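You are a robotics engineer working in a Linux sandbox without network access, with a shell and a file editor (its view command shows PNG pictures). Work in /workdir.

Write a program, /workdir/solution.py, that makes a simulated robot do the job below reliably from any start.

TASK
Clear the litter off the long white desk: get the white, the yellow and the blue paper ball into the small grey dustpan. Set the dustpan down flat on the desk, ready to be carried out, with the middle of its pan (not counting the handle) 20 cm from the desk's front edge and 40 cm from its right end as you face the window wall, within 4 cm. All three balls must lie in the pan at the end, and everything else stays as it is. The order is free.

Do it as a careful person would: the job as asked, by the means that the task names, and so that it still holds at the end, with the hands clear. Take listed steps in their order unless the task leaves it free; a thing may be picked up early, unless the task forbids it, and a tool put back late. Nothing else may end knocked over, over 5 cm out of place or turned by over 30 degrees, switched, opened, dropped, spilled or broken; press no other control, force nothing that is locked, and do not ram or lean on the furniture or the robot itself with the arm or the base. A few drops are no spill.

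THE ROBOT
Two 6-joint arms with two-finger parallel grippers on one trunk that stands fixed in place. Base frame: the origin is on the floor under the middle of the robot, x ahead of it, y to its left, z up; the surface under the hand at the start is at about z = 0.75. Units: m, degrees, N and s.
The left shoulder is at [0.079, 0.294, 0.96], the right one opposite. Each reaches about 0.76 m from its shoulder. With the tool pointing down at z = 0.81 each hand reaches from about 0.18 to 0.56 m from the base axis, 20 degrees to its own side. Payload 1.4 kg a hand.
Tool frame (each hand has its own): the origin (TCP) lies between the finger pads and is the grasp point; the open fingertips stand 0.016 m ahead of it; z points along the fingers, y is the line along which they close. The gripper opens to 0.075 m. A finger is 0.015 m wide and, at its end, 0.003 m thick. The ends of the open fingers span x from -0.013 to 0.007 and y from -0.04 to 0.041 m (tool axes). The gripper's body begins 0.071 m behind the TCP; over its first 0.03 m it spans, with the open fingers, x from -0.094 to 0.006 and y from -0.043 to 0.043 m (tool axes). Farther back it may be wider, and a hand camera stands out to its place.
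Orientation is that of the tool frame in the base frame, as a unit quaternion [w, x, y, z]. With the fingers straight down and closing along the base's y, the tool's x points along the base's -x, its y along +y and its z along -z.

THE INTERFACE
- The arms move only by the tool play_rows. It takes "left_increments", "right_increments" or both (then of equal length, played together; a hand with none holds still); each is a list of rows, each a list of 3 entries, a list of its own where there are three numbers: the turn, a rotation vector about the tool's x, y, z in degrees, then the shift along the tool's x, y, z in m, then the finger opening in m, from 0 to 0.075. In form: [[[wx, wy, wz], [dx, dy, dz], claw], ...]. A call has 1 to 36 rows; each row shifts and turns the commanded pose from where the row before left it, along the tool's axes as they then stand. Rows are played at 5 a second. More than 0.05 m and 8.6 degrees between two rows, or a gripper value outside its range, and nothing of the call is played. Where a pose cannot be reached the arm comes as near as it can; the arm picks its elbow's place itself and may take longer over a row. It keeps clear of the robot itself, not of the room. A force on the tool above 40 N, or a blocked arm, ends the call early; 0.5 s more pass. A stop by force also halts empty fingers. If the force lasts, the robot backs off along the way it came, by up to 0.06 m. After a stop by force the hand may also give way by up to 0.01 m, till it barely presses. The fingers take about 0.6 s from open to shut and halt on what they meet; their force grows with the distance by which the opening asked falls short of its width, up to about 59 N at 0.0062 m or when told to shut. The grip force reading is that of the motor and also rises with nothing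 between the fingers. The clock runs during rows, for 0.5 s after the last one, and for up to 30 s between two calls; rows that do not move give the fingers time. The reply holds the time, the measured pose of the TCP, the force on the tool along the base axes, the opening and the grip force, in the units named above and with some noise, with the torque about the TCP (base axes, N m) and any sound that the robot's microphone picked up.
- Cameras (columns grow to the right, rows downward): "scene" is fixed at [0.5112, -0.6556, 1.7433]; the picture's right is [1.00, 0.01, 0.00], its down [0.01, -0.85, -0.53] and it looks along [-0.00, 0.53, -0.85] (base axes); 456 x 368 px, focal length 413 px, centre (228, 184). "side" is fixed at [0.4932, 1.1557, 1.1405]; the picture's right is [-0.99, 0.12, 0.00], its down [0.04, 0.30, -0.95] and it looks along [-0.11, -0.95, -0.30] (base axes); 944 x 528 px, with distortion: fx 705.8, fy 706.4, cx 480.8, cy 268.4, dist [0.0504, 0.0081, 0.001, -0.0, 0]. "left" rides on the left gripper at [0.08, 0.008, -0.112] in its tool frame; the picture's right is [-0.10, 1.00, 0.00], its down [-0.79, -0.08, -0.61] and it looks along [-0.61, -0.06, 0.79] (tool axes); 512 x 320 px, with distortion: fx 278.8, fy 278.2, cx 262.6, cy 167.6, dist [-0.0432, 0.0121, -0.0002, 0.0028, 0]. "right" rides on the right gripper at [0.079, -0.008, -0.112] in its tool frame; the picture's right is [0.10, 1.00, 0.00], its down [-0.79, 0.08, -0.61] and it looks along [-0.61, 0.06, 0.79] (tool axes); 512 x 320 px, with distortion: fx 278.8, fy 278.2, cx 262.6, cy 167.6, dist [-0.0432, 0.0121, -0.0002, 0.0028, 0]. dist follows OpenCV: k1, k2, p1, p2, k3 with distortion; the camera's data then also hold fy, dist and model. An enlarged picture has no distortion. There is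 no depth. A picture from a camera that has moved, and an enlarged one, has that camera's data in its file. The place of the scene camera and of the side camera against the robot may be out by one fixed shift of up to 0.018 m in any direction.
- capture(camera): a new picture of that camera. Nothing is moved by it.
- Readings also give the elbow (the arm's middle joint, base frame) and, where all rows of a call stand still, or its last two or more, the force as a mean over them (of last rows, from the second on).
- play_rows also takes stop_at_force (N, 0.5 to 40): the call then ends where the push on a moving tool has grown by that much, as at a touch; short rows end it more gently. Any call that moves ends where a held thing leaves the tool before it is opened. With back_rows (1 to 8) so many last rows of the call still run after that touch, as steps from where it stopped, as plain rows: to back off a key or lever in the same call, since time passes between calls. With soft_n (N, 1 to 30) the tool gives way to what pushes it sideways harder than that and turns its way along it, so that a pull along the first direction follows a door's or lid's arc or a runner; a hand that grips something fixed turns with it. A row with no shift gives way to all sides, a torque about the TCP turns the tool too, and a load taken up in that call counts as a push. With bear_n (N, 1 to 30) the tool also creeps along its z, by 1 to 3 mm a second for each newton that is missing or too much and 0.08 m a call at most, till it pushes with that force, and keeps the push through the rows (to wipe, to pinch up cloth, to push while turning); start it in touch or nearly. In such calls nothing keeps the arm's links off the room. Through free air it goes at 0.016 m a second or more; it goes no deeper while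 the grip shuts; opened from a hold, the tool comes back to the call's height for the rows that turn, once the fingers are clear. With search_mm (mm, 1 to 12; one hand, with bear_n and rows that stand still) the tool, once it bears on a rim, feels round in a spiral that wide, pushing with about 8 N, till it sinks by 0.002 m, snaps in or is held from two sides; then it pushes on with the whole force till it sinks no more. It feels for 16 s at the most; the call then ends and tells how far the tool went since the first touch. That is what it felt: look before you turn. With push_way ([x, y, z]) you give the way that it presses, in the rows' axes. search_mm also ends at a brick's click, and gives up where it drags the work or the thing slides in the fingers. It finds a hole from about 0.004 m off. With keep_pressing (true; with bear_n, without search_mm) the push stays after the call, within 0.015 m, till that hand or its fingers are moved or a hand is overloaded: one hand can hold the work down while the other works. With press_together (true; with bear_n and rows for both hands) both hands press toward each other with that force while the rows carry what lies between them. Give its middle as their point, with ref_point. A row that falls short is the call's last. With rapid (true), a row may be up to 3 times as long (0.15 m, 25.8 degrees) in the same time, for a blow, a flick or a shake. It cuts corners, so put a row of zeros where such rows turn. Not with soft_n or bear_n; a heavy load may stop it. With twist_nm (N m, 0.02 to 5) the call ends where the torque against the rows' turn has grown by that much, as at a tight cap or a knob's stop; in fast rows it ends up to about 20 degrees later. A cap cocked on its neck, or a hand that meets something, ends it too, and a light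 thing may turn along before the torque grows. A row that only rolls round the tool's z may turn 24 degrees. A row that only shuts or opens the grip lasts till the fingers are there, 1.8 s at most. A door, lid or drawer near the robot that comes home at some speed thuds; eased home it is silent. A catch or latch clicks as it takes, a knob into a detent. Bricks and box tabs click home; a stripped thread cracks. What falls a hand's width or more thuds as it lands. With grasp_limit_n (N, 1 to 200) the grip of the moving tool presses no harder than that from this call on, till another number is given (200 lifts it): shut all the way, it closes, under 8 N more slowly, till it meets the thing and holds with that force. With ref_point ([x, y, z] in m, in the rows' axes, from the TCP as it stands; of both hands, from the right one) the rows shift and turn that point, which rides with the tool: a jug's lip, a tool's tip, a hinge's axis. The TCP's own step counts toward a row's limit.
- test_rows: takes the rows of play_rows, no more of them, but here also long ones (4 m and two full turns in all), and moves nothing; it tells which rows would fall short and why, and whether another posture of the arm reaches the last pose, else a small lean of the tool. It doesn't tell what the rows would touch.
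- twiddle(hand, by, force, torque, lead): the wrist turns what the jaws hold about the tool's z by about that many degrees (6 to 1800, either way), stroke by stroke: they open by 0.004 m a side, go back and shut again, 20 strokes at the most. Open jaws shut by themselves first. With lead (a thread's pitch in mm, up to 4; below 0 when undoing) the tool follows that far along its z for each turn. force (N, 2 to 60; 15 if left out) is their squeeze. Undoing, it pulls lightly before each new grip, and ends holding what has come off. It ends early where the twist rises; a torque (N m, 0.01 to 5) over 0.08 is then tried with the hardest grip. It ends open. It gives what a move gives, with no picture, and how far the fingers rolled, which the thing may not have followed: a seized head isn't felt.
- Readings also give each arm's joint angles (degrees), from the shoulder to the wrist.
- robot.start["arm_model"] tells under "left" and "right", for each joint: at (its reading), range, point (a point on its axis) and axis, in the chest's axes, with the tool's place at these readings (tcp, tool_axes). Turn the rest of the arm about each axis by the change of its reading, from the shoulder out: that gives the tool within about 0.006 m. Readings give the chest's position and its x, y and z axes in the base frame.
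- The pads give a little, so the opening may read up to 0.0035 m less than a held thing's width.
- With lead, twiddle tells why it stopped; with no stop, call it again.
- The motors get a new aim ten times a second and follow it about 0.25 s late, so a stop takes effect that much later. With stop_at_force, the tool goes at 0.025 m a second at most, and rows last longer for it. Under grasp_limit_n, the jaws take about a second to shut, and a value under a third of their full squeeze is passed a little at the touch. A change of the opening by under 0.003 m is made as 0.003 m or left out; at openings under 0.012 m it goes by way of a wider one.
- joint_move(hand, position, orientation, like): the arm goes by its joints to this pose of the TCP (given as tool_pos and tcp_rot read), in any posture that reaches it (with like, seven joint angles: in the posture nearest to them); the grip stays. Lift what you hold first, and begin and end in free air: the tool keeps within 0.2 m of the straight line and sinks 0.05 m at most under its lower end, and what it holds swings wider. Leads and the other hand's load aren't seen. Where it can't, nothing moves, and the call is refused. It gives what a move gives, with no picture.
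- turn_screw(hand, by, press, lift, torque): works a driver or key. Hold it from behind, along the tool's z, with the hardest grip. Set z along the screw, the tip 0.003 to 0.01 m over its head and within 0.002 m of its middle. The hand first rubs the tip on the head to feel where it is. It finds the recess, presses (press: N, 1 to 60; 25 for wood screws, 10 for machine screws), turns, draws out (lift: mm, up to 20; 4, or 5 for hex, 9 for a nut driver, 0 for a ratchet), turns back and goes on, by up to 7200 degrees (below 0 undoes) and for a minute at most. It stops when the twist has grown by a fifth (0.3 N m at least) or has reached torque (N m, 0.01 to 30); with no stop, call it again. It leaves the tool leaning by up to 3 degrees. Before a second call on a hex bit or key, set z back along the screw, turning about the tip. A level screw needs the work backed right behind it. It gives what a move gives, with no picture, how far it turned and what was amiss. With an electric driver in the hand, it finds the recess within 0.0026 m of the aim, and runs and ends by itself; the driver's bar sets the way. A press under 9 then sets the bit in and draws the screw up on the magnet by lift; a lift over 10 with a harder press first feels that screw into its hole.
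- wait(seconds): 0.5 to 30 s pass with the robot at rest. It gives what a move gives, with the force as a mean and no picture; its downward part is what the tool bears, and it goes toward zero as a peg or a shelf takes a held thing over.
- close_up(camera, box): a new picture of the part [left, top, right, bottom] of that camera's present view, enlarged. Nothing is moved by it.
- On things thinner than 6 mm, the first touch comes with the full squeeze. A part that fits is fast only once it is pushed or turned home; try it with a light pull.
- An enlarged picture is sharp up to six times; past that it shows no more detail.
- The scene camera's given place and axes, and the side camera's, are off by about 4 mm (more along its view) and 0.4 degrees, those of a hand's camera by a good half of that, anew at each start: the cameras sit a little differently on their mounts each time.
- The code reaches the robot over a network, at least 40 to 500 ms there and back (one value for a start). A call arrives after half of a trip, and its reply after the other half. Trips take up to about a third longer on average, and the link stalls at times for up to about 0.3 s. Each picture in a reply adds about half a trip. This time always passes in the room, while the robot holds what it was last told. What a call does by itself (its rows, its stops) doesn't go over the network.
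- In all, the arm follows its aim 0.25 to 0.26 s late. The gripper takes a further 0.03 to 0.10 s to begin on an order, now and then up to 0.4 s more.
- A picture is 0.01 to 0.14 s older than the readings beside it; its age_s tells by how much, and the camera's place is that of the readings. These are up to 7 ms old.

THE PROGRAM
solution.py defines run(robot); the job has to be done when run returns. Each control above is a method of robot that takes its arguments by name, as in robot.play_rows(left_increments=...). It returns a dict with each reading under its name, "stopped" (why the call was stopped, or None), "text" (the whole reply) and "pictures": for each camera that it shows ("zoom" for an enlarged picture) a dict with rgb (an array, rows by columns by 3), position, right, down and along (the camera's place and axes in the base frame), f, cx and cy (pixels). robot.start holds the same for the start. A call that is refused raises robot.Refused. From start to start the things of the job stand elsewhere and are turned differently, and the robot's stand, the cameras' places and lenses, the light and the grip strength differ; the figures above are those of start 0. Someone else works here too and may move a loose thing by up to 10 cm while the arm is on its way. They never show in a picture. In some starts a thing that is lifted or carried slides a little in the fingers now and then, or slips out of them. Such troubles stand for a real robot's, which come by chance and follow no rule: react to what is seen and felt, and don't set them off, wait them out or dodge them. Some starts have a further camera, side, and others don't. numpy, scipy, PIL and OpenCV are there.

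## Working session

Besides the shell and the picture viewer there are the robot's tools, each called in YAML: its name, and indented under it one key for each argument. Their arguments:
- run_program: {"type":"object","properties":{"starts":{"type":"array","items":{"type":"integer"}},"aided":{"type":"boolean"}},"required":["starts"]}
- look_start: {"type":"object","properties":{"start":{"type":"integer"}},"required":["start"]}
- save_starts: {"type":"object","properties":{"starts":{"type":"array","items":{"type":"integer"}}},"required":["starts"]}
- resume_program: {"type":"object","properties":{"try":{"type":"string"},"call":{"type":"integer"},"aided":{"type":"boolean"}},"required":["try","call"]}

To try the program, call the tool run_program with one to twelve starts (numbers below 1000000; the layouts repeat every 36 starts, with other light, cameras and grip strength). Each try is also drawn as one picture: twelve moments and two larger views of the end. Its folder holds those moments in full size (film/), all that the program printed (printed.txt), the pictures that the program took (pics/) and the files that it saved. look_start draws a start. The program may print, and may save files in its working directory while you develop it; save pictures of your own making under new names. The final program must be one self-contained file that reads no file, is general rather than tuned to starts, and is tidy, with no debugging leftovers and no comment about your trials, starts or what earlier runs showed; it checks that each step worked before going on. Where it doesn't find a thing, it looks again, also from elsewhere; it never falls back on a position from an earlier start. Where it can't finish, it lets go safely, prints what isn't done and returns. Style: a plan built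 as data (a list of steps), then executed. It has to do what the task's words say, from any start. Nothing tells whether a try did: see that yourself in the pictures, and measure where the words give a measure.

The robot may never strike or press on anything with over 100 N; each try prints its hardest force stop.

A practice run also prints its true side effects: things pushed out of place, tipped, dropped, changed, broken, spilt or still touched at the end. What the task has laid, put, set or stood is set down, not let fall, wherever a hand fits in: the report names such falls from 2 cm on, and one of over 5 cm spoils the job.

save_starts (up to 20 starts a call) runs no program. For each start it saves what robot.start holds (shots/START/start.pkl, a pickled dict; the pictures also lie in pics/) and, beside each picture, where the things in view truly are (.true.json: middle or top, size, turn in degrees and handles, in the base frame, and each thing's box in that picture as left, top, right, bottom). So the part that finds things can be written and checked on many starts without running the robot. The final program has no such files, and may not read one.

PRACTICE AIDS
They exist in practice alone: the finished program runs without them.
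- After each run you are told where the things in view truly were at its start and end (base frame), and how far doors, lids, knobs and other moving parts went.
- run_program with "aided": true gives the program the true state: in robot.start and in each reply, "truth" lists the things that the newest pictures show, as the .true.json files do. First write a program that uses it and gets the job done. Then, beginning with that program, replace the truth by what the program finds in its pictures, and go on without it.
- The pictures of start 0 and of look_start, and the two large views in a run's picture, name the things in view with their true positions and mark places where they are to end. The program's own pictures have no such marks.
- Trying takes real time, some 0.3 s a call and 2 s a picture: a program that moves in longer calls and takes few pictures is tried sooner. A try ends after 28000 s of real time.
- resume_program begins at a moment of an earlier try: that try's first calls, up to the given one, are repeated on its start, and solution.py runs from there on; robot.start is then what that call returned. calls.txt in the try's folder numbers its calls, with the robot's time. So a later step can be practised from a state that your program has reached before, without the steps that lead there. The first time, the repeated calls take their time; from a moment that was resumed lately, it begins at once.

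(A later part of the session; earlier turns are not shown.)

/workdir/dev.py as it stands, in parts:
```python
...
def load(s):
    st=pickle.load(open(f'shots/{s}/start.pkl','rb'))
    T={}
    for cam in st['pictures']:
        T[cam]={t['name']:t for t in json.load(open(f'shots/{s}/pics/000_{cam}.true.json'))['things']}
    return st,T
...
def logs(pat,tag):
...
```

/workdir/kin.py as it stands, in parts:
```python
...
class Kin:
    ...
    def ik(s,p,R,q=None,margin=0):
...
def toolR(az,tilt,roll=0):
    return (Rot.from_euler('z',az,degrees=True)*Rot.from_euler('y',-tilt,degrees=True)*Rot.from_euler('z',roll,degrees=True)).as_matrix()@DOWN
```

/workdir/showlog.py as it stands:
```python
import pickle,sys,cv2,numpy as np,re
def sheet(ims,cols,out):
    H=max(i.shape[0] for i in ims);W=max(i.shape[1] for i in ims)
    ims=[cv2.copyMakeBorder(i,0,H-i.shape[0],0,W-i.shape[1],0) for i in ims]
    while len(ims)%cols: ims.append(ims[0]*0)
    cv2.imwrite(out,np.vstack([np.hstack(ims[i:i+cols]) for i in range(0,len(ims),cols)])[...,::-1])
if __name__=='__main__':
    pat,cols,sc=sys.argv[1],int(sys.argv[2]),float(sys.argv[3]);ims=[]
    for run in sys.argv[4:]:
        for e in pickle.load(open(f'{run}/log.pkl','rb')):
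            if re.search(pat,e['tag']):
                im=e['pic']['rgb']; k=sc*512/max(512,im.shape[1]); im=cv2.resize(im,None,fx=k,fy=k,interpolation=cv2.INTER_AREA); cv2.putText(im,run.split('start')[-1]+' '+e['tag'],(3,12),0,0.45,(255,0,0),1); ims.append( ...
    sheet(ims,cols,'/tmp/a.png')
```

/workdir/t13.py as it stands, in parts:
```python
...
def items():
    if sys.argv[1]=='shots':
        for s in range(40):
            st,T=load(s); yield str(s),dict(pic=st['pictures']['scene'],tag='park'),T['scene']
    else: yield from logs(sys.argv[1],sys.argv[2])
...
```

```bash
cd /workdir && tail -14 runs/006_start28/printed.txt | cut -c1-260; grep -n "" runs/006_start28/calls.txt | tail -22 | cut -c1-200; python showlog.py 'blue paper ball [1-6]' 3 0.8 runs/006_start28; python -c "
from dev import *
st,T=load(28);print(st['arm_model']['left']['range'])"
```

```text
   !! None {'stops so far': '1, the hardest at 40 N'}
   !! None {'stops so far': '1, the hardest at 40 N'}
   !! None {'stops so far': '1, the hardest at 40 N'}
   resync [-0.014  0.009  0.022]
[-2.612  2.581  4.3  ]
   down [0.654, 0.131, 0.765] [ 0.34  -0.112  0.776] 0.0
   !! None {'stops so far': '1, the hardest at 40 N'}
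   !! None {'stops so far': '1, the hardest at 40 N'}
   resync [ 0.004 -0.007 -0.035]
   !! None {'stops so far': '1, the hardest at 40 N'}
   pan [0.424, -0.139, 0.755] {'yaw': 92.0, 'tilt': 0, 'foot_top_z': [0.75, 0.814]} [ 0.235 -0.519  0.971] 0.075
white paper ball [0.486, -0.097, 0.77]
yellow paper ball [0.415, -0.092, 0.77]
blue paper ball [0.654, 0.131, 0.765]
87:87 128.6 s capture
88:88 130.1 s play_rows
89:89 130.5 s capture
90:90 132.1 s play_rows
91:91 133.9 s play_rows
92:92 135.2 s play_rows
93:93 136.2 s play_rows
94:94 137.1 s capture
95:95 142.3 s play_rows
96:96 142.7 s capture
97:97 144.3 s play_rows
98:98 149.2 s play_rows
99:99 149.7 s capture
100:100 151.5 s play_rows
101:101 152.6 s play_rows
102:102 153.7 s play_rows
103:103 154.8 s play_rows
104:104 155.2 s capture
105:105 157.1 s play_rows
106:106 158.8 s play_rows
107:107 162.5 s play_rows
108:108 162.8 s close_up
[[-148.0, 173.0], [-88.0, 118.0], [0.0, 0.0], [2.0, 175.0], [-88.0, 88.0], [2.0, 178.0], [-118.0, 118.0]]
```

View /tmp/a.png

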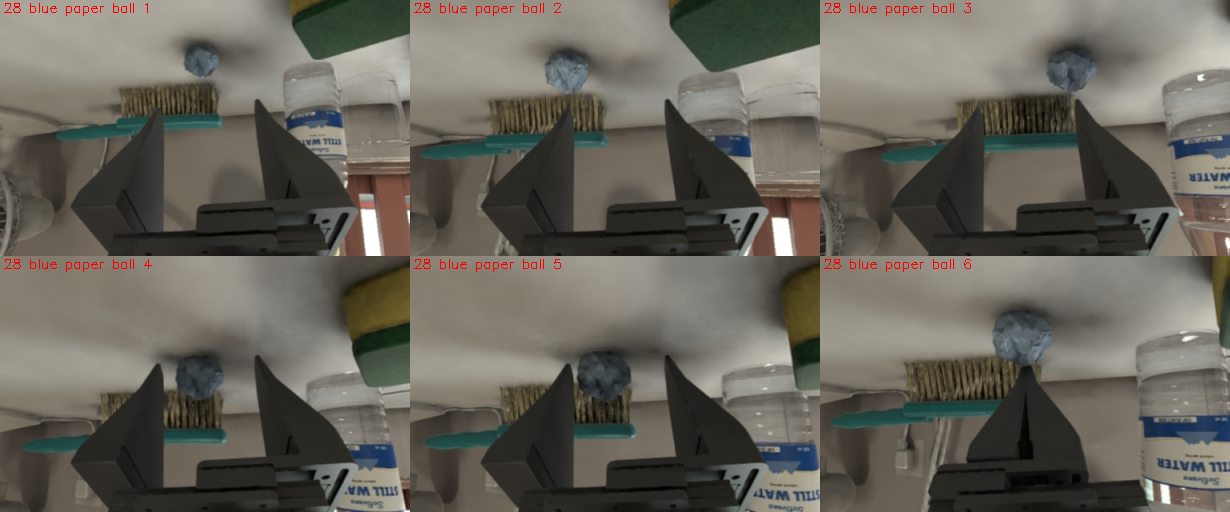

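```bash
cd /workdir && cat > t20.py <<'E'
from dev import *
from scipy.spatial.transform import Rotation as Rot
rows=[]
for n,e,T in logs('runs/00[567]*','.'):
    if e['cam'] not in('left','right'): continue
    p=e['pic'];A=np.array([p['right'],p['down'],p['along']])
    s=1 if e['cam']=='left' else -1
    At=np.array([[-0.1*s,1,0],[-.79,-.08*s,-.61],[-.61,-.06*s,.79]]);U,_,V=np.linalg.svd(A.T@At);R=U@V
    tcp=p['position']-R@[0.08,0.008*s,-0.112]
    rows.append((np.linalg.norm(tcp-e['pos'])*1000,n,e['tag'],((tcp-e['pos'])*1000).round(),np.round(e['q'])[[1,3,4]]))
print(np.percentile([r[0] for r in rows],[50,75,90,95,99]))
for r in sorted(rows,key=lambda r:-r[0])[:22]: print('%.0f'%r[0],*r[1:])
E
python t20.py; grep -n "blue" -A12 runs/006_start28/printed.txt | head -30 | cut -c1-300; sed -n 76,96p runs/006_start28/calls.txt
```

```text
[0.8673 1.1219 1.5096 2.0426 7.6353]
41 006/28 blue paper ball 5 [-14.   4. -38.] [79. 26. 24.]
13 007/7 pan_hover2 [ 6.  2. 11.] [60. 49. 62.]
9 006/28 blue paper ball 4 [ 3. -0.  9.] [80. 21. 34.]
8 007/7 pan_hover1 [4. 1. 7.] [60. 24. 81.]
8 005/32 blue paper ball 4 [-2.  0. -8.] [79. 26. 28.]
5 006/31 white paper ball 7 [ 1. -4.  3.] [66. 39. 54.]
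5 006/28 blue paper ball 2 [-2.  1. -4.] [64. 49. 22.]
5 005/32 white paper ball 7 [ 2. -3.  3.] [67. 44. 29.]
4 006/6 blue paper ball 4 [-2.  1. -4.] [67. 51. 14.]
4 005/32 yellow paper ball 2 [ 3. -1.  3.] [63. 47. 26.]
4 006/6 blue paper ball 7 [-1.  2. -3.] [67. 40. 44.]
4 006/6 yellow paper ball 4 [-1.  1. -4.] [69. 44. 17.]
4 006/12 blue paper ball 5 [ 2. -1.  4.] [73. 43. 22.]
4 005/32 white paper ball 2 [ 3. -1.  2.] [62. 39. 63.]
3 005/32 blue paper ball 2 [ 2. -1.  2.] [70. 39. 24.]
3 006/6 white paper ball 7 [-1.  1. -2.] [67. 47. 22.]
2 006/30 pan_hover1 [ 0. -0. -2.] [60. 26. 88.]
2 006/12 blue paper ball 6 [-0. -2. -1.] [73. 41. 23.]
2 006/30 white paper ball 1 [ 0. -1. -2.] [40. 73. 52.]
2 007/8 pan_hover1 [1. 1. 2.] [57. 31. 74.]
2 006/28 yellow paper ball 2 [ 2. -0.  1.] [58. 52. 45.]
2 007/4 pan_hover1 [-1.  0. -2.] [63. 18. 88.]
34:blue paper ball tilt 44
35-   resync [ 0.007 -0.002  0.049]
36-   resync [-0.014  0.005 -0.021]
37-   resync [ 0.013 -0.003  0.023]
38-   !! stopped in row 1 (left hand): the force on the tool passed its limit at 40 N (the readings are from after the stop); the commanded pose is now the measured one {'stops so far': '1, the hardest at 40 N'}
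39-[24.8 -6.4 54.2] [-23.2, 5.4, 1.6]
40-   !! None {'stops so far': '1, the hardest at 40 N'}
41-width 0.0 29.6
42-   held [0.698, 0.127, 0.766] [0.721 0.114 0.807]
43-place tilt 14
44-   !! None {'stops so far': '1, the hardest at 40 N'}
45-   !! None {'stops so far': '1, the hardest at 40 N'}
46-   over [0.654, 0.131, 0.765] [ 0.34  -0.113  0.816] 0.0
--
61:blue paper ball [0.654, 0.131, 0.765]
76 110.8 s play_rows
77 111.2 s capture
78 112.9 s play_rows
79 114.8 s play_rows
80 118.6 s play_rows
81 119.1 s capture
82 124.5 s play_rows
83 124.9 s capture
84 126.4 s play_rows
85 126.8 s capture
86 128.2 s play_rows
87 128.6 s capture
88 130.1 s play_rows
89 130.5 s capture
90 132.1 s play_rows
91 133.9 s play_rows
92 135.2 s play_rows
93 136.2 s play_rows
94 137.1 s capture
95 142.3 s play_rows
96 142.7 s capture
```

```bash
cd /workdir && cat > solution.py <<'E'
import numpy as np,pickle
def run(robot):
    np.set_printoptions(precision=3,suppress=True)
    L=[]
    def pr(r,tag): print(tag,r['clock'],np.array(r['left_tool_pos']),r['left_joint angles'],r['left_contact_force'])
    pr(robot.start,'start')
    for i in range(8):
        r=robot.capture(camera='left');pr(r,'cap');L.append(dict(tag='c%d'%i,pic=r['pictures']['left']))
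    r=robot.wait(seconds=2);pr(r,'wait')
    for c in('left','scene','side'):
        try: r=robot.capture(camera=c);L.append(dict(tag=c,pic=r['pictures'][c]))
        except Exception as e: pass
    pickle.dump(L,open('log.pkl','wb'))
E
```

```text
(no output)
```

resume_program:
  try: "runs/006_start28"
  call: 88
  aided: true

```text
start 28: the program crashed; ended at 131 s after 1 calls; force stops 0; side effects: none; picture: runs/008_start28/film.png
truly, at the start (base frame, m): white paper ball middle [0.532, 0.23, 0.766], turned 133.0 degrees; dustpan top [0.488, -0.175, 0.755], turned -13.0 degrees; yellow paper ball middle [0.586, 0.089, 0.766], turned -79.0 degrees; blue paper ball middle [0.7, 0.119, 0.766], turned 113.0 degrees; small dustpan middle [0.451, -0.167, 0.782], turned -13.0 degrees; long desk top top [0.57, 0.03, 0.75], turned -90.0 degrees; yellow dust cloth middle [0.565, 0.415, 0.751], its own corners [[0.461, 0.504, 0.751], [0.474, 0.317, 0.751], [0.66, 0.335, 0.758], [0.649, 0.519, 0.751]], 96% lying open; spray cleaner trigger middle [0.696, 0.378, 0.975], turned to -0.0 degrees (shut 0.0, open 20.0)
truly, at the end (base frame, m): white paper ball middle [0.466, -0.098, 0.77], turned 115.0 degrees; dustpan top [0.404, -0.141, 0.755], turned 93.0 degrees; yellow paper ball middle [0.396, -0.094, 0.77], turned -67.0 degrees; blue paper ball middle [0.7, 0.119, 0.766], turned 113.0 degrees; small dustpan middle [0.406, -0.179, 0.782], turned 93.0 degrees; long desk top top [0.57, 0.03, 0.75], turned -90.0 degrees; sponge middle [0.66, 0.26, 0.766]; water bottle middle [0.79, 0.23, 0.856], turned -90.0 degrees; hand brush middle [0.785, -0.03, 0.789], turned 82.0 degrees; lid middle [0.79, 0.23, 0.96], turned -90.0 degrees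; tumbler middle [0.85, 0.31, 0.796], turned -90.0 degrees; spray cleaner middle [0.73, 0.365, 0.885], turned -20.0 degrees; desk lamp middle [0.88, 0.02, 0.948], turned 180.0 degrees; yellow dust cloth middle [0.565, 0.415, 0.751], its own corners [[0.461, 0.504, 0.751], [0.474, 0.317, 0.751], [0.66, 0.335, 0.758], [0.649, 0.519, 0.751]], 96% lying open; spray cleaner trigger middle [0.696, 0.378, 0.975], turned to -0.0 degrees (shut 0.0, open 20.0); blue chest top drawer middle [0.65, 0.422, 0.534], slid to 0.0 (shut 0.0, open 0.28)
truly, parts that move: spray cleaner trigger turns from 0 (shut) to 20 (open) degrees: -0 at the start, -0 to -0 on the way, -0 at the end; desk fan speed dial turns from 0 (shut) to 120 (open) degrees: 0 at the start, 0 to 0 on the way, 0 at the end; desk fan vanes turns from 0 (shut) to 180 (open) degrees: 0 at the start, 0 to 0 on the way, 0 at the end; blue chest top drawer slides from 0 (shut) to 280 (open) mm: 0 at the start, 0 to 0 on the way, 0 at the end
start 130.1 [0.707 0.117 0.819] [15.9, 80.0, 0.0, 20.8, 33.6, 90.3, 0.3] [-8.3, 2.4, 1.0]
Traceback (most recent call last):
  File "solution.py", line 8, in run
    r=robot.capture(camera='left');pr(r,'cap');L.append(dict(tag='c%d'%i,pic=r['pictures']['left']))
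                                   ~~^^^^^^^^^
  File "solution.py", line 5, in pr
    def pr(r,tag): print(tag,r['clock'],np.array(r['left_tool_pos']),r['left_joint angles'],r['left_contact_force'])
                             ~^^^^^^^^^
KeyError: 'clock'
```

```bash
cd /workdir && cat > solution.py <<'E'
import numpy as np,pickle
def run(robot):
    np.set_printoptions(precision=3,suppress=True)
    L=[]
    def pr(r,tag): print(tag,r['clock'],np.array(r['left_tool_pos']),r['left_joint angles'],r['left_contact_force'])
    for i in range(6):
        r=robot.capture(camera='left');p=r['pictures']['left'];print(np.array(p['position']),np.array(p['along']));L.append(dict(tag='c%d'%i,pic=p))
    print(list(r))
    for i in range(4): r=robot.wait(seconds=0.5);pr(r,'wait')
    for c in('left','scene','side'):
        try: r=robot.capture(camera=c);L.append(dict(tag=c,pic=r['pictures'][c]))
        except Exception as e: pass
    pickle.dump(L,open('log.pkl','wb'))
E
```

```text
(no output)
```

resume_program:
  try: "runs/006_start28"
  call: 88

```text
start 28: the program ran to its end; ended at 141 s after 13 calls; force stops 0; side effects: none; picture: runs/009_start28/film.png
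truly, at the start (base frame, m): white paper ball middle [0.532, 0.23, 0.766], turned 133.0 degrees; dustpan top [0.488, -0.175, 0.755], turned -13.0 degrees; yellow paper ball middle [0.586, 0.089, 0.766], turned -79.0 degrees; blue paper ball middle [0.7, 0.119, 0.766], turned 113.0 degrees; small dustpan middle [0.451, -0.167, 0.782], turned -13.0 degrees; long desk top top [0.57, 0.03, 0.75], turned -90.0 degrees; yellow dust cloth middle [0.565, 0.415, 0.751], its own corners [[0.461, 0.504, 0.751], [0.474, 0.317, 0.751], [0.66, 0.335, 0.758], [0.649, 0.519, 0.751]], 96% lying open; spray cleaner trigger middle [0.696, 0.378, 0.975], turned to -0.0 degrees (shut 0.0, open 20.0)
truly, at the end (base frame, m): white paper ball middle [0.466, -0.098, 0.77], turned 115.0 degrees; dustpan top [0.404, -0.141, 0.755], turned 93.0 degrees; yellow paper ball middle [0.396, -0.094, 0.77], turned -67.0 degrees; blue paper ball middle [0.7, 0.119, 0.766], turned 113.0 degrees; small dustpan middle [0.406, -0.179, 0.782], turned 93.0 degrees; long desk top top [0.57, 0.03, 0.75], turned -90.0 degrees; water bottle middle [0.79, 0.23, 0.856], turned -90.0 degrees; sponge middle [0.66, 0.26, 0.766]; hand brush middle [0.785, -0.03, 0.789], turned 82.0 degrees; lid middle [0.79, 0.23, 0.96], turned -90.0 degrees; desk lamp middle [0.88, 0.02, 0.948], turned 180.0 degrees; tumbler middle [0.85, 0.31, 0.796], turned -90.0 degrees; spray cleaner middle [0.73, 0.365, 0.885], turned -20.0 degrees; spray cleaner trigger middle [0.696, 0.378, 0.975], turned to -0.0 degrees (shut 0.0, open 20.0); yellow dust cloth middle [0.565, 0.415, 0.751], its own corners [[0.461, 0.504, 0.751], [0.474, 0.317, 0.751], [0.66, 0.335, 0.758], [0.649, 0.519, 0.751]], 96% lying open; desk lamp cord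 middle [0.943, -0.164, 0.837]
truly, parts that move: spray cleaner trigger turns from 0 (shut) to 20 (open) degrees: -0 at the start, -0 to -0 on the way, -0 at the end; blue chest top drawer slides from 0 (shut) to 280 (open) mm: 0 at the start, 0 to 0 on the way, 0 at the end
[0.581 0.16  0.846] [ 0.941 -0.321 -0.103]
[0.588 0.158 0.857] [ 0.945 -0.322 -0.053]
[0.595 0.157 0.873] [ 0.946 -0.325  0.006]
[0.581 0.161 0.837] [ 0.942 -0.323 -0.097]
[0.585 0.16  0.845] [ 0.944 -0.324 -0.067]
[0.585 0.16  0.845] [ 0.944 -0.324 -0.066]
['stopped', 'text', 'taken', 'pictures']
wait 135.2 [0.715 0.116 0.832] [15.9, 76.5, 0.0, 26.9, 28.0, 90.5, 0.0] [0.1, 0.3, -3.0]
wait 136.6 [0.715 0.116 0.832] [15.9, 76.4, 0.0, 26.9, 28.0, 90.5, 0.0] [0.1, 0.4, -2.2]
wait 138.0 [0.715 0.116 0.832] [15.9, 76.4, 0.0, 26.9, 27.9, 90.5, 0.0] [1.3, 0.0, -3.4]
wait 139.4 [0.715 0.115 0.833] [15.9, 76.4, 0.0, 26.9, 27.9, 90.5, 0.0] [1.0, 0.0, -2.9]
```

```bash
cd /workdir && python showlog.py '.' 3 0.9 runs/009_start28
```

```text
(no output)
```

View /tmp/a.png

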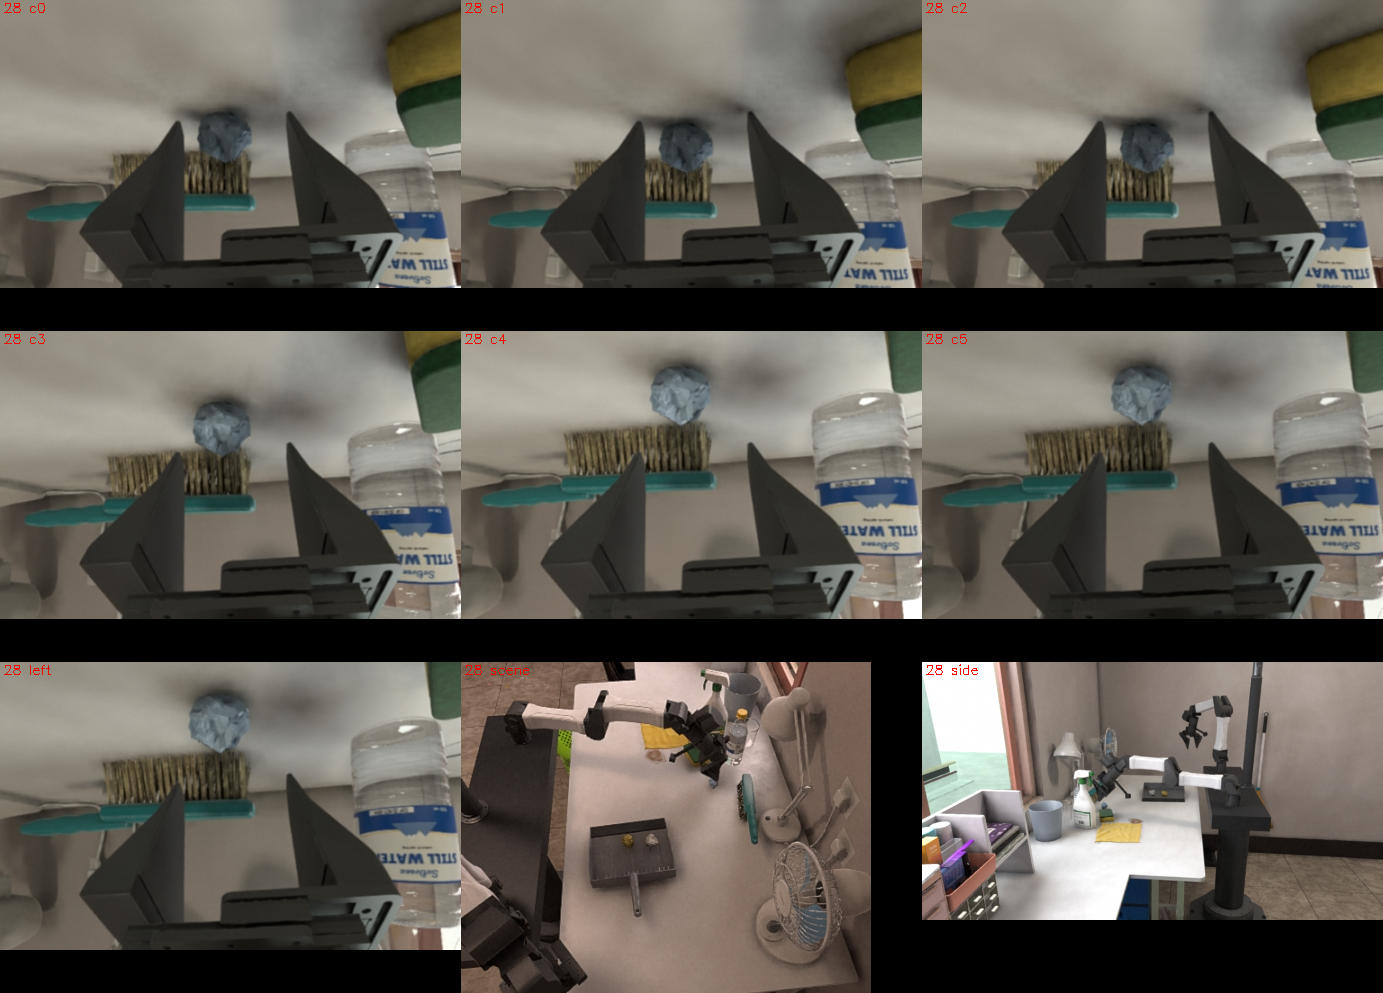

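```bash
cd /workdir && cat > t21.py <<'E'
from dev import *
from kin import *
st,T=load(28);K=Kin(st,'left');print(K.pt,K.tcp)
for dz in (0,0.03):
  print('dz',dz,'tilts',list(range(20,60,4)))
  for r in (0.56,0.58,.6,.62,.64,.66,.67,.68,.69,.70,.72):
    o=[]
    for t in range(20,60,4):
        q,e=K.ik(np.array([K.pt[0][0]+r,K.pt[0][1],0.768+dz]),toolR(0,t));o.append('%3.0f'%np.degrees(q[2]) if e<1e-3 else '  -')
    print('%.2f'%r,*o)
rs=[]
for s in range(36):
    st,T=load(s);B={}
    for c in T: B.update({k:v for k,v in T[c].items() if 'paper ball' in k and 'pink' not in k})
    rs.append((max(np.hypot(v['centre'][0]-.06,v['centre'][1]-.3) for v in B.values()).round(3),s))
print([(float(a),b) for a,b in sorted(rs)[::-1]])
E
python t21.py; python t7.py 2>&1 | tail -32 | cut -c1-170
```

```text
[[0.0601 0.3    0.9192]
 [0.0771 0.3106 0.9601]
 [0.0973 0.3232 1.223 ]
 [0.3086 0.4549 1.2633]
 [0.3424 0.4759 1.1895]
 [0.3088 0.4555 1.154 ]] [0.2646 0.4571 1.0231]
dz 0 tilts [20, 24, 28, 32, 36, 40, 44, 48, 52, 56]
0.56  41  54  64  72  79  85  90  95 100 104
0.58   -  38  52  62  70  77  83  88  93  97
0.60   -   -  35  50  60  68  75  81  86  90
0.62   -   -   -  30  47  57  65  72  78  83
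0.64   -   -   -   -  22  43  54  62  69  74
0.66   -   -   -   -   -   -  38  50  58  65
0.67   -   -   -   -   -   -  23  42  52  59
0.68   -   -   -   -   -   -   -  30  45  53
0.69   -   -   -   -   -   -   -   -  35  46
0.70   -   -   -   -   -   -   -   -   -  37
0.72   -   -   -   -   -   -   -   -   -   -
dz 0.03 tilts [20, 24, 28, 32, 36, 40, 44, 48, 52, 56]
0.56  37  52  62  70  78  84  90  95 100 104
0.58   -  34  50  60  69  76  82  88  93  97
0.60   -   -  30  47  58  67  74  80  86  90
0.62   -   -   -  24  45  56  64  72  78  83
0.64   -   -   -   -   -  41  53  62  69  74
0.66   -   -   -   -   -   -  36  49  58  65
0.67   -   -   -   -   -   -  16  41  52  60
0.68   -   -   -   -   -   -   -  29  44  54
0.69   -   -   -   -   -   -   -   -  34  46
0.70   -   -   -   -   -   -   -   -   -  37
0.72   -   -   -   -   -   -   -   -   -   -
[(0.68, 32), (0.675, 29), (0.667, 6), (0.666, 1), (0.665, 28), (0.66, 30), (0.654, 10), (0.653, 15), (0.649, 19), (0.64, 12), (0.639, 35), (0.639, 34), (0.639, 21), (0.638, 33), (0.636, 24), (0.629, 26), (0.618, 3), (0.615, 23), (0.611, 16), (0.608, 11), (0.605, 18), (0.604, 7), (0.597, 22), (0.595, 17), (0.594, 0), (0.584, 9), (0.58, 20), (0.576, 8), (0.574, 14), (0.544, 27), (0.528, 13), (0.521, 4), (0.511, 25), (0.51, 2), (0.508, 5), (0.482, 31)]
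    b 3 w [-2.   3.   2.3] d [-15.5  11.6  -7. ] res 0.2 [20. 65. 48. 23. 93.  3.]
    joint [-1.7  4.1 -9.4 10.9 -2.8  1.8] [ 0.  0. -0.] [-0. -0. -0.] res [1.4 3.7]
    joint+tool [-1.9  3.4 -4.5  7.3 -3.7  0.8] [-12.  -0. -13.] [-1.1 -0.6 -0.8] res [0.8 3.6]
    tool [-0.  0.  0.  0. -0.  0.] [12. 11. -7.] [ 4.6  3.9 -3.8] res [1.6 5.9]
runs/006_start29 20
    w 9 w [ 0.1 -0.2 -1.4] d [ 0.1 -2.8  4.6] res 0.5 [22. 49. 76. 41. 90.  0.]
    y 4 w [ 1.7 -1.  -0. ] d [-4.2 -1.3  2.4] res 0.4 [22. 75. 35. 21. 90.  0.]
    b 7 w [ 1.7 -1.1 -1.7] d [-5.  -5.3  5.8] res 0.5 [17. 66. 42. 55. 90.  0.]
    joint [ 0.3  0.4 -1.8  1.6 -0.4 -1.6] [ 0. -0. -0.] [-0. -0.  0.] res [1.1 2.5]
    joint+tool [-0.3  0.6 -1.4  1.1 -0.1 -0.8] [ 1. -7. -6.] [-0.2 -0.2  1.2] res [0.6 1.9]
    tool [-0.  0.  0.  0.  0. -0.] [ 0. -3. -6.] [-0.4 -0.3  2.1] res [0.7 2.3]
runs/006_start30 23
    w 11 w [-2.8 -0.2  1.5] d [3.8 3.8 1.2] res 1.1 [11. 51. 72. 43. 91.  0.]
    y 4 w [-2.1 -0.9  1.7] d [ 1.4 -2.5  2.2] res 0.1 [13. 74. 36. 25. 90.  0.]
    b 8 w [-2.6 -1.6  1.4] d [ 2.7  3.9 -0.5] res 0.4 [-3. 65. 46. 47. 90.  0.]
    joint [-0.5 -0.1 -0.2 -0.3 -1.1  2.4] [ 0.  0. -0.] [ 0. -0. -0.] res [1.  3.1]
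    joint+tool [ 1.1 -0.1  0.1 -1.   0.4  1.2] [ 1. 13.  2.] [ 1.9 -0.1 -2. ] res [0.7 2. ]
    tool [ 0. -0. -0. -0. -0.  0.] [-3.  2.  1.] [ 1.6 -1.  -2.5] res [0.8 2.4]
runs/006_start31 17
    w 9 w [-1.5 -3.8  0.3] d [ 4.2 -2.9  5.3] res 0.5 [  6.  26. 115.  25.  90.   0.]
    y 4 w [-1.3 -2.4  0.3] d [ 6.9 -6.4  0.6] res 0.4 [22. 47. 79. 40. 90.  0.]
    b 4 w [ 0.1 -3.3  0.5] d [ 1.7 -0.5  5.3] res 0.1 [-3. 51. 72. 44. 90.  0.]
    joint [-0.7 -0.5 -0.6 -0.5 -1.9  0.2] [ 0. -0. -0.] [-0. -0.  0.] res [1.6 3.7]
    joint+tool [-0.9  0.8 -1.6  0.4  0.1  0.1] [ 2. -8. -5.] [ 1.2 -3.1  0.3] res [0.8 1.9]
    tool [-0.  0. -0. -0.  0.  0.] [-4. -1. -3.] [ 1.2 -4.5 -0.4] res [0.9 2.7]
runs/006_start6 26
    w 10 w [ 5.8  3.9 -2.5] d [ 2.4  4.1 -9.6] res 2.1 [27. 64. 48. 48. 90.  0.]
    y 8 w [ 5.5 -2.4  0.2] d [ -6.7   5.8 -22.1] res 1.4 [25. 69. 44. 17. 91.  0.]
    b 8 w [4.3 2.7 0.8] d [ -5.9   3.6 -13.8] res 1.3 [17. 67. 51. 15. 90. -1.]
    joint [ 0.3  2.  -1.8  2.8  2.  -2.6] [-0.  0. -0.] [0. 0. 0.] res [2.4 7.1]
    joint+tool [ 0.   2.5  1.1  3.9  0.4 -1.1] [-35.   1.  -7.] [-2.3 -2.   1. ] res [1.7 6. ]
    tool [ 0.  0.  0.  0.  0. -0.] [15.  3.  4.] [-2.8  3.9  3. ] res [2.  7.5]
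```

```bash
cd /workdir && python - <<'E'
import pickle
from dev import *
for run in ('runs/006_start28','runs/006_start6'):
    L=pickle.load(open(run+'/log.pkl','rb'));C=[l.split()[0] for l in open(run+'/calls.txt') if 'capture' in l or 'close_up' in l]
    print(run,[(e['tag'],c) for e,c in zip(L,C) if e['tag'][-1] in '7' or e['tag'] in('pan_there','pre','park2')])
import collections
print(collections.Counter((round(d[0]-.57,2),round(d[1]-.08,2)) for d in (load(s)[1]['scene']['long desk top']['top'] for s in range(36))))
E
cat > solution.py <<'E'
import numpy as np,pickle
from scipy.spatial.transform import Rotation as Rot
def run(robot):
    np.set_printoptions(precision=4,suppress=True)
    def pr(r,tag): print(tag,r['clock'],np.array(r['left_tool_pos']),r['left_contact_force'],r['left_grip_width'],r['stopped'],[ (t['name'][:5],t.get('centre',t.get('top'))) for t in r.get('truth',[]) if t['name'] in('white paper ball','dustpan')],[(k,v) for k,v in r.items() if not k.startswith(('left_','right_','chest','truth','pictures','text','clock','stopped')) and 'allow a turn' not in k])
    r=robot.wait(seconds=0.5);pr(r,'w')
    w,x,y,z=r['left_tcp_rot'];R=Rot.from_quat([x,y,z,w]).as_matrix();d=R.T@[0,0,-1]
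    print(robot.test_rows(left_increments=[[[0,0,0],[0,0,0],0.0]])['text'])
    for i in range(3):
        r=robot.play_rows(left_increments=[[[0,0,0],[0,0,0],0.0]]*8,bear_n=2,push_way=list(d));pr(r,'bear')
    print(r['text'][:900])
    robot.capture(camera='left');r=robot.wait(seconds=0.5);pr(r,'w')
    for i in range(6):
        r=robot.play_rows(left_increments=[[[0,0,0],list(-d*0.005),0.0]]);pr(r,'up')
    for i in range(10):
        r=robot.play_rows(left_increments=[[[0,0,0],list(d*0.005),0.0]]);pr(r,'down')
E
```

```text
runs/006_start28 [('pan_there', '18'), ('pan_there', '19'), ('park2', '27'), ('white paper ball 7', '45'), ('pre', '54'), ('yellow paper ball 7', '72'), ('pre', '81'), ('blue paper ball 7', '99')]
runs/006_start6 [('pan_there', '20'), ('pan_there', '21'), ('park2', '30'), ('white paper ball 7', '48'), ('pre', '57'), ('blue paper ball 7', '75'), ('pre', '84'), ('yellow paper ball 7', '102')]
Counter({(0.0, -0.05): 13, (0.0, 0.0): 8, (0.0, -0.1): 7, (0.05, -0.05): 4, (0.05, 0.0): 2, (0.0, -0.15): 1, (0.05, -0.1): 1})
```

resume_program:
  try: "runs/006_start28"
  call: 45
  aided: true

```text
start 28: the program ran to its end; ended at 94 s after 23 calls; force stops 0; side effects: desk wad is still touched; dustpan is still touched; picture: runs/010_start28/film.png
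truly, at the start (base frame, m): white paper ball middle [0.532, 0.23, 0.766], turned 133.0 degrees; dustpan top [0.488, -0.175, 0.755], turned -13.0 degrees; yellow paper ball middle [0.586, 0.089, 0.766], turned -79.0 degrees; blue paper ball middle [0.7, 0.119, 0.766], turned 113.0 degrees; small dustpan middle [0.451, -0.167, 0.782], turned -13.0 degrees; long desk top top [0.57, 0.03, 0.75], turned -90.0 degrees; yellow dust cloth middle [0.565, 0.415, 0.751], its own corners [[0.461, 0.504, 0.751], [0.474, 0.317, 0.751], [0.66, 0.335, 0.758], [0.649, 0.519, 0.751]], 96% lying open; spray cleaner trigger middle [0.696, 0.378, 0.975], turned to -0.0 degrees (shut 0.0, open 20.0)
truly, at the end (base frame, m): white paper ball middle [0.479, -0.133, 0.771], turned 100.0 degrees; dustpan top [0.41, -0.174, 0.755], turned 87.0 degrees; yellow paper ball middle [0.586, 0.089, 0.766], turned -79.0 degrees; blue paper ball middle [0.7, 0.119, 0.766], turned 113.0 degrees; small dustpan middle [0.408, -0.212, 0.782], turned 87.0 degrees; long desk top top [0.57, 0.03, 0.75], turned -90.0 degrees; hand brush middle [0.785, -0.03, 0.789], turned 82.0 degrees; desk fan speed dial middle [0.762, -0.405, 0.797], turned to 0.0 degrees (shut 0.0, open 120.0); desk lamp middle [0.88, 0.02, 0.948], turned 180.0 degrees; sponge middle [0.66, 0.26, 0.766]; desk fan middle [0.831, -0.405, 0.924], turned -90.0 degrees
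truly, parts that move: spray cleaner trigger turns from 0 (shut) to 20 (open) degrees: -0 at the start, -0 to -0 on the way, -0 at the end; desk fan speed dial turns from 0 (shut) to 120 (open) degrees: 0 at the start, 0 to 0 on the way, 0 at the end; desk fan vanes turns from 0 (shut) to 180 (open) degrees: 0 at the start, 0 to 0 on the way, 0 at the end; blue chest top drawer slides from 0 (shut) to 280 (open) mm: 0 at the start, 0 to 0 on the way, 0 at the end
ts allow a turn about the tool's z of: [120.0, -120.0]
chest position: [0.0, 0.0, 0.9601]
chest axes: [[1.0, 0.0, 0.0001], [0.0, 1.0, 0.0], [-0.0001, 0.0, 1.0]]
w 76.9 [ 0.4677 -0.1438  0.7857] [0.1, 1.6, 5.1] 0.0308 None [('white', [0.47, -0.125, 0.771]), ('dustp', [0.404, -0.168, 0.755])] []
up 78.0 [ 0.4676 -0.1438  0.7859] [-6.4, 7.5, 2.7] 0.0308 None [('white', [0.47, -0.125, 0.771]), ('dustp', [0.404, -0.168, 0.755])] []
up 79.1 [ 0.4677 -0.1437  0.7861] [-8.5, 9.4, 2.7] 0.0308 None [('white', [0.471, -0.125, 0.771]), ('dustp', [0.404, -0.168, 0.755])] []
up 80.1 [ 0.4673 -0.1436  0.7869] [-1.7, 1.2, 0.8] 0.0308 None [('white', [0.47, -0.124, 0.771]), ('dustp', [0.404, -0.168, 0.755])] []
up 81.2 [ 0.467  -0.1433  0.7871] [-3.8, 3.7, 0.4] 0.0308 None [('white', [0.47, -0.124, 0.771]), ('dustp', [0.404, -0.168, 0.755])] []
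up 82.3 [ 0.4639 -0.1399  0.7891] [-4.5, 4.9, 0.3] 0.0308 None [('white', [0.466, -0.12, 0.773]), ('dustp', [0.404, -0.168, 0.755])] []
up 83.4 [ 0.4624 -0.1381  0.7905] [-4.7, 5.2, -0.5] 0.0308 None [('white', [0.464, -0.119, 0.775]), ('dustp', [0.404, -0.168, 0.755])] []
down 84.4 [ 0.4628 -0.1388  0.7918] [-4.4, 4.6, 0.5] 0.0308 None [('white', [0.465, -0.12, 0.776]), ('dustp', [0.404, -0.168, 0.755])] []
down 85.5 [ 0.4649 -0.1411  0.7922] [-0.9, 2.1, 1.3] 0.0308 None [('white', [0.467, -0.122, 0.777]), ('dustp', [0.404, -0.168, 0.755])] []
down 86.6 [ 0.4653 -0.1419  0.7894] [1.0, -1.5, 0.6] 0.0308 None [('white', [0.468, -0.122, 0.774]), ('dustp', [0.404, -0.168, 0.755])] []
down 87.7 [ 0.4657 -0.1422  0.7862] [1.3, -1.7, 3.6] 0.0308 None [('white', [0.468, -0.123, 0.771]), ('dustp', [0.404, -0.168, 0.755])] []
down 88.8 [ 0.4661 -0.1423  0.786 ] [5.2, -4.9, 4.2] 0.0308 None [('white', [0.468, -0.123, 0.771]), ('dustp', [0.404, -0.168, 0.755])] []
down 89.8 [ 0.4681 -0.1437  0.786 ] [5.3, -7.3, 5.3] 0.0308 None [('white', [0.47, -0.125, 0.771]), ('dustp', [0.405, -0.168, 0.755])] []
down 91.0 [ 0.4691 -0.1456  0.7856] [-1.9, 1.9, 6.1] 0.0308 None [('white', [0.472, -0.126, 0.771]), ('dustp', [0.406, -0.169, 0.755])] []
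down 92.0 [ 0.4708 -0.1472  0.7854] [1.5, -1.7, 6.2] 0.0308 None [('white', [0.474, -0.128, 0.771]), ('dustp', [0.407, -0.17, 0.755])] []
down 93.2 [ 0.4709 -0.1486  0.7856] [-2.5, 3.4, 7.8] 0.0308 None [('white', [0.475, -0.129, 0.771]), ('dustp', [0.407, -0.171, 0.755])] []
down 94.3 [ 0.4749 -0.1528  0.7856] [2.2, -2.4, 8.1] 0.0308 None [('white', [0.479, -0.133, 0.771]), ('dustp', [0.41, -0.174, 0.755])] []
```

```bash
cd /workdir && head -c 2600 runs/010_start28/printed.txt
```

```text
w 67.1 [ 0.4647 -0.1396  0.8163] [-6.0, 6.9, 0.1] 0.0309 None [('white', [0.467, -0.121, 0.801]), ('dustp', [0.404, -0.168, 0.755])] []
every row is in reach
bear 70.0 [ 0.4647 -0.1403  0.7968] [-3.0, 2.4, 2.1] 0.0309 None [('white', [0.467, -0.121, 0.781]), ('dustp', [0.404, -0.168, 0.755])] []
bear 72.5 [ 0.4677 -0.1437  0.7862] [5.6, -4.3, 3.5] 0.0308 None [('white', [0.47, -0.124, 0.771]), ('dustp', [0.404, -0.168, 0.755])] []
bear 75.0 [ 0.4675 -0.144   0.7859] [1.9, -1.9, 5.0] 0.0308 None [('white', [0.47, -0.124, 0.771]), ('dustp', [0.404, -0.168, 0.755])] []
clock: 75.0
left_tool_pos: [0.4675, -0.144, 0.7859]
left_tcp_rot: [0.251, 0.387, 0.88, -0.111]
left_contact_force: [1.9, -1.9, 5.0]
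left_mean force: [-0.25, 0.64, 5.01]
left_wrist_torque: [0.14, 0.12, -0.07]
left_grip_width: 0.0308
left_finger_force: 10.3
left_joint angles: [47.4, 68.2, 0.0, 45.9, 34.1, 89.9, 0.0]
left_elbow: [0.2391, 0.105, 1.0582]
right_tool_pos: [0.235, -0.5194, 0.9712]
right_tcp_rot: [0.119, 0.43, 0.893, -0.057]
right_contact_force: [-0.8, 0.8, -0.6]
right_mean force: [-0.82, 0.99, -0.58]
right_wrist_torque: [0.01, 0.01, 0.0]
right_grip_width: 0.075
right_finger_force: 0.1
right_joint angles: [-51.4, -2.6, 0.0, 108.4, 59.0, 90.0, 0.0]
right_elbow: [0.0649, -0.306, 1.224]
left joints allow a turn about the tool's z of: [120.0, -120.0]
chest position: [0.0, 0.0, 0.9601]
chest axes: [[1.0, 0.0, 0.0001], [0.0, 1.0, 0.0], [-0.0001, 0.0, 1.0]]
w 76.9 [ 0.4677 -0.1438  0.7857] [0.1, 1.6, 5.1] 0.0308 None [('white', [0.47, -0.125, 0.771]), ('dustp', [0.404, -0.168, 0.755])] []
up 78.0 [ 0.4676 -0.1438  0.7859] [-6.4, 7.5, 2.7] 0.0308 None [('white', [0.47, -0.125, 0.771]), ('dustp', [0.404, -0.168, 0.755])] []
up 79.1 [ 0.4677 -0.1437  0.7861] [-8.5, 9.4, 2.7] 0.0308 None [('white', [0.471, -0.125, 0.771]), ('dustp', [0.404, -0.168, 0.755])] []
up 80.1 [ 0.4673 -0.1436  0.7869] [-1.7, 1.2, 0.8] 0.0308 None [('white', [0.47, -0.124, 0.771]), ('dustp', [0.404, -0.168, 0.755])] []
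up 81.2 [ 0.467  -0.1433  0.7871] [-3.8, 3.7, 0.4] 0.0308 None [('white', [0.47, -0.124, 0.771]), ('dustp', [0.404, -0.168, 0.755])] []
up 82.3 [ 0.4639 -0.1399  0.7891] [-4.5, 4.9, 0.3] 0.0308 None [('white', [0.466, -0.12, 0.773]), ('dustp', [0.404, -0.168, 0.755])] []
up 83.4 [ 0.4624 -0.1381  0.7905] [-4.7, 5.2, -0.5] 0.0308 None [('white', [0.464, -0.119, 0.775]), ('dustp', [0.404, -0.168, 0.755])] []
down 84.4 [ 0.4628 -0.1388  0.7918] [-4.4, 4.6, 0.5] 0.0308 None [('white', [0.465, -0.12, 0.776]), ('dustp', [0.404, -0.168, 0.755])] []
down 85.5 [ 0.4649 -0.1411  0.7922] [-0.9, 2.1, 1.3] 0.0308 None 
```

```bash
cd /workdir && python - <<'E'
from dev import *
last=None
for n,e,T in logs('runs/00[56]*','pan_(at|grip|up|there|down)|park2'):
    if e['cam']=='side': continue
    d=T['small dustpan']
    if n!=last: print();print(n,'tilt %.0f'%np.degrees(np.arccos(-e['rot'][2,2])),end=' ');last=n
    print('|',e['tag'][-4:],'%d/%d'%(d['yaw'],d['tilt']),'%.0f'%((d['foot_top_z'][0]-.75)*1000),'' if e['pos'] is None else 'z%.0f w%.0f'%((e['pos'][2]-.75)*1000,e['width']*1000),end=' ')
E
```

```text
005/0 tilt 0 | n_at 6/0 0 z47 w75 | grip 10/0 0 z45 w22 | n_up 10/2 0 z58 w22 | here 94/5 0 z70 w22 | down 95/1 0 z45 w22 | ark2 95/0 0  
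005/32 tilt 24 | n_at 90/0 0 z45 w75 | grip 88/0 0 z48 w28 | n_up 88/0 0 z50 w28 | here 89/13 0 z76 w25 | down 87/1 -1 z44 w29 | ark2 87/0 0  
006/1 tilt 1 | n_at 106/0 0 z47 w75 | grip 108/0 0 z46 w22 | n_up 108/2 4 z58 w22 | here 93/2 4 z59 w22 | down 93/0 0 z46 w22 | ark2 95/0 0  
006/12 tilt 0 | n_at -6/0 0 z47 w75 | grip -5/0 0 z48 w22 | n_up -5/1 0 z56 w22 | here 91/2 8 z62 w22 | down 90/1 -3 z48 w22 | ark2 93/0 0  
006/25 tilt 13 | n_at 90/0 0 z48 w75 | grip 87/2 0 z51 w24 | n_up 88/6 0 z60 w22 | here 88/7 0 z61 w22 | down 88/2 -2 z46 w23 | ark2 90/0 0  
006/28 tilt 1 | n_at -13/0 0 z46 w75 | grip -14/0 0 z46 w22 | n_up -14/2 0 z55 w22 | here 89/3 4 z64 w22 | down 88/0 0 z46 w22 | ark2 93/0 0  
006/29 tilt 1 | n_at 81/0 0 z48 w75 | grip 81/0 0 z48 w22 | n_up 81/1 0 z52 w22 | here 90/3 0 z58 w22 | down 91/0 0 z48 w22 | ark2 91/0 0  
006/30 tilt 6 | n_at -7/0 0 z45 w75 | grip -9/2 -3 z46 w22 | n_up -9/2 0 z55 w22 | here 87/4 0 z65 w22 | down 88/0 0 z46 w22 | ark2 87/0 0  
006/31 tilt 15 | n_at 90/0 0 z47 w75 | grip 89/0 0 z46 w26 | n_up 89/8 0 z61 w22 | here 89/11 0 z65 w22 | down 89/1 0 z42 w26 | ark2 89/0 0  
006/6 tilt 2 | n_at 94/0 0 z49 w75 | grip 87/0 0 z50 w22 | n_up 86/0 0 z51 w22 | here 82/2 11 z70 w22 | down 81/1 -2 z47 w22 | ark2 87/0 0  
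```

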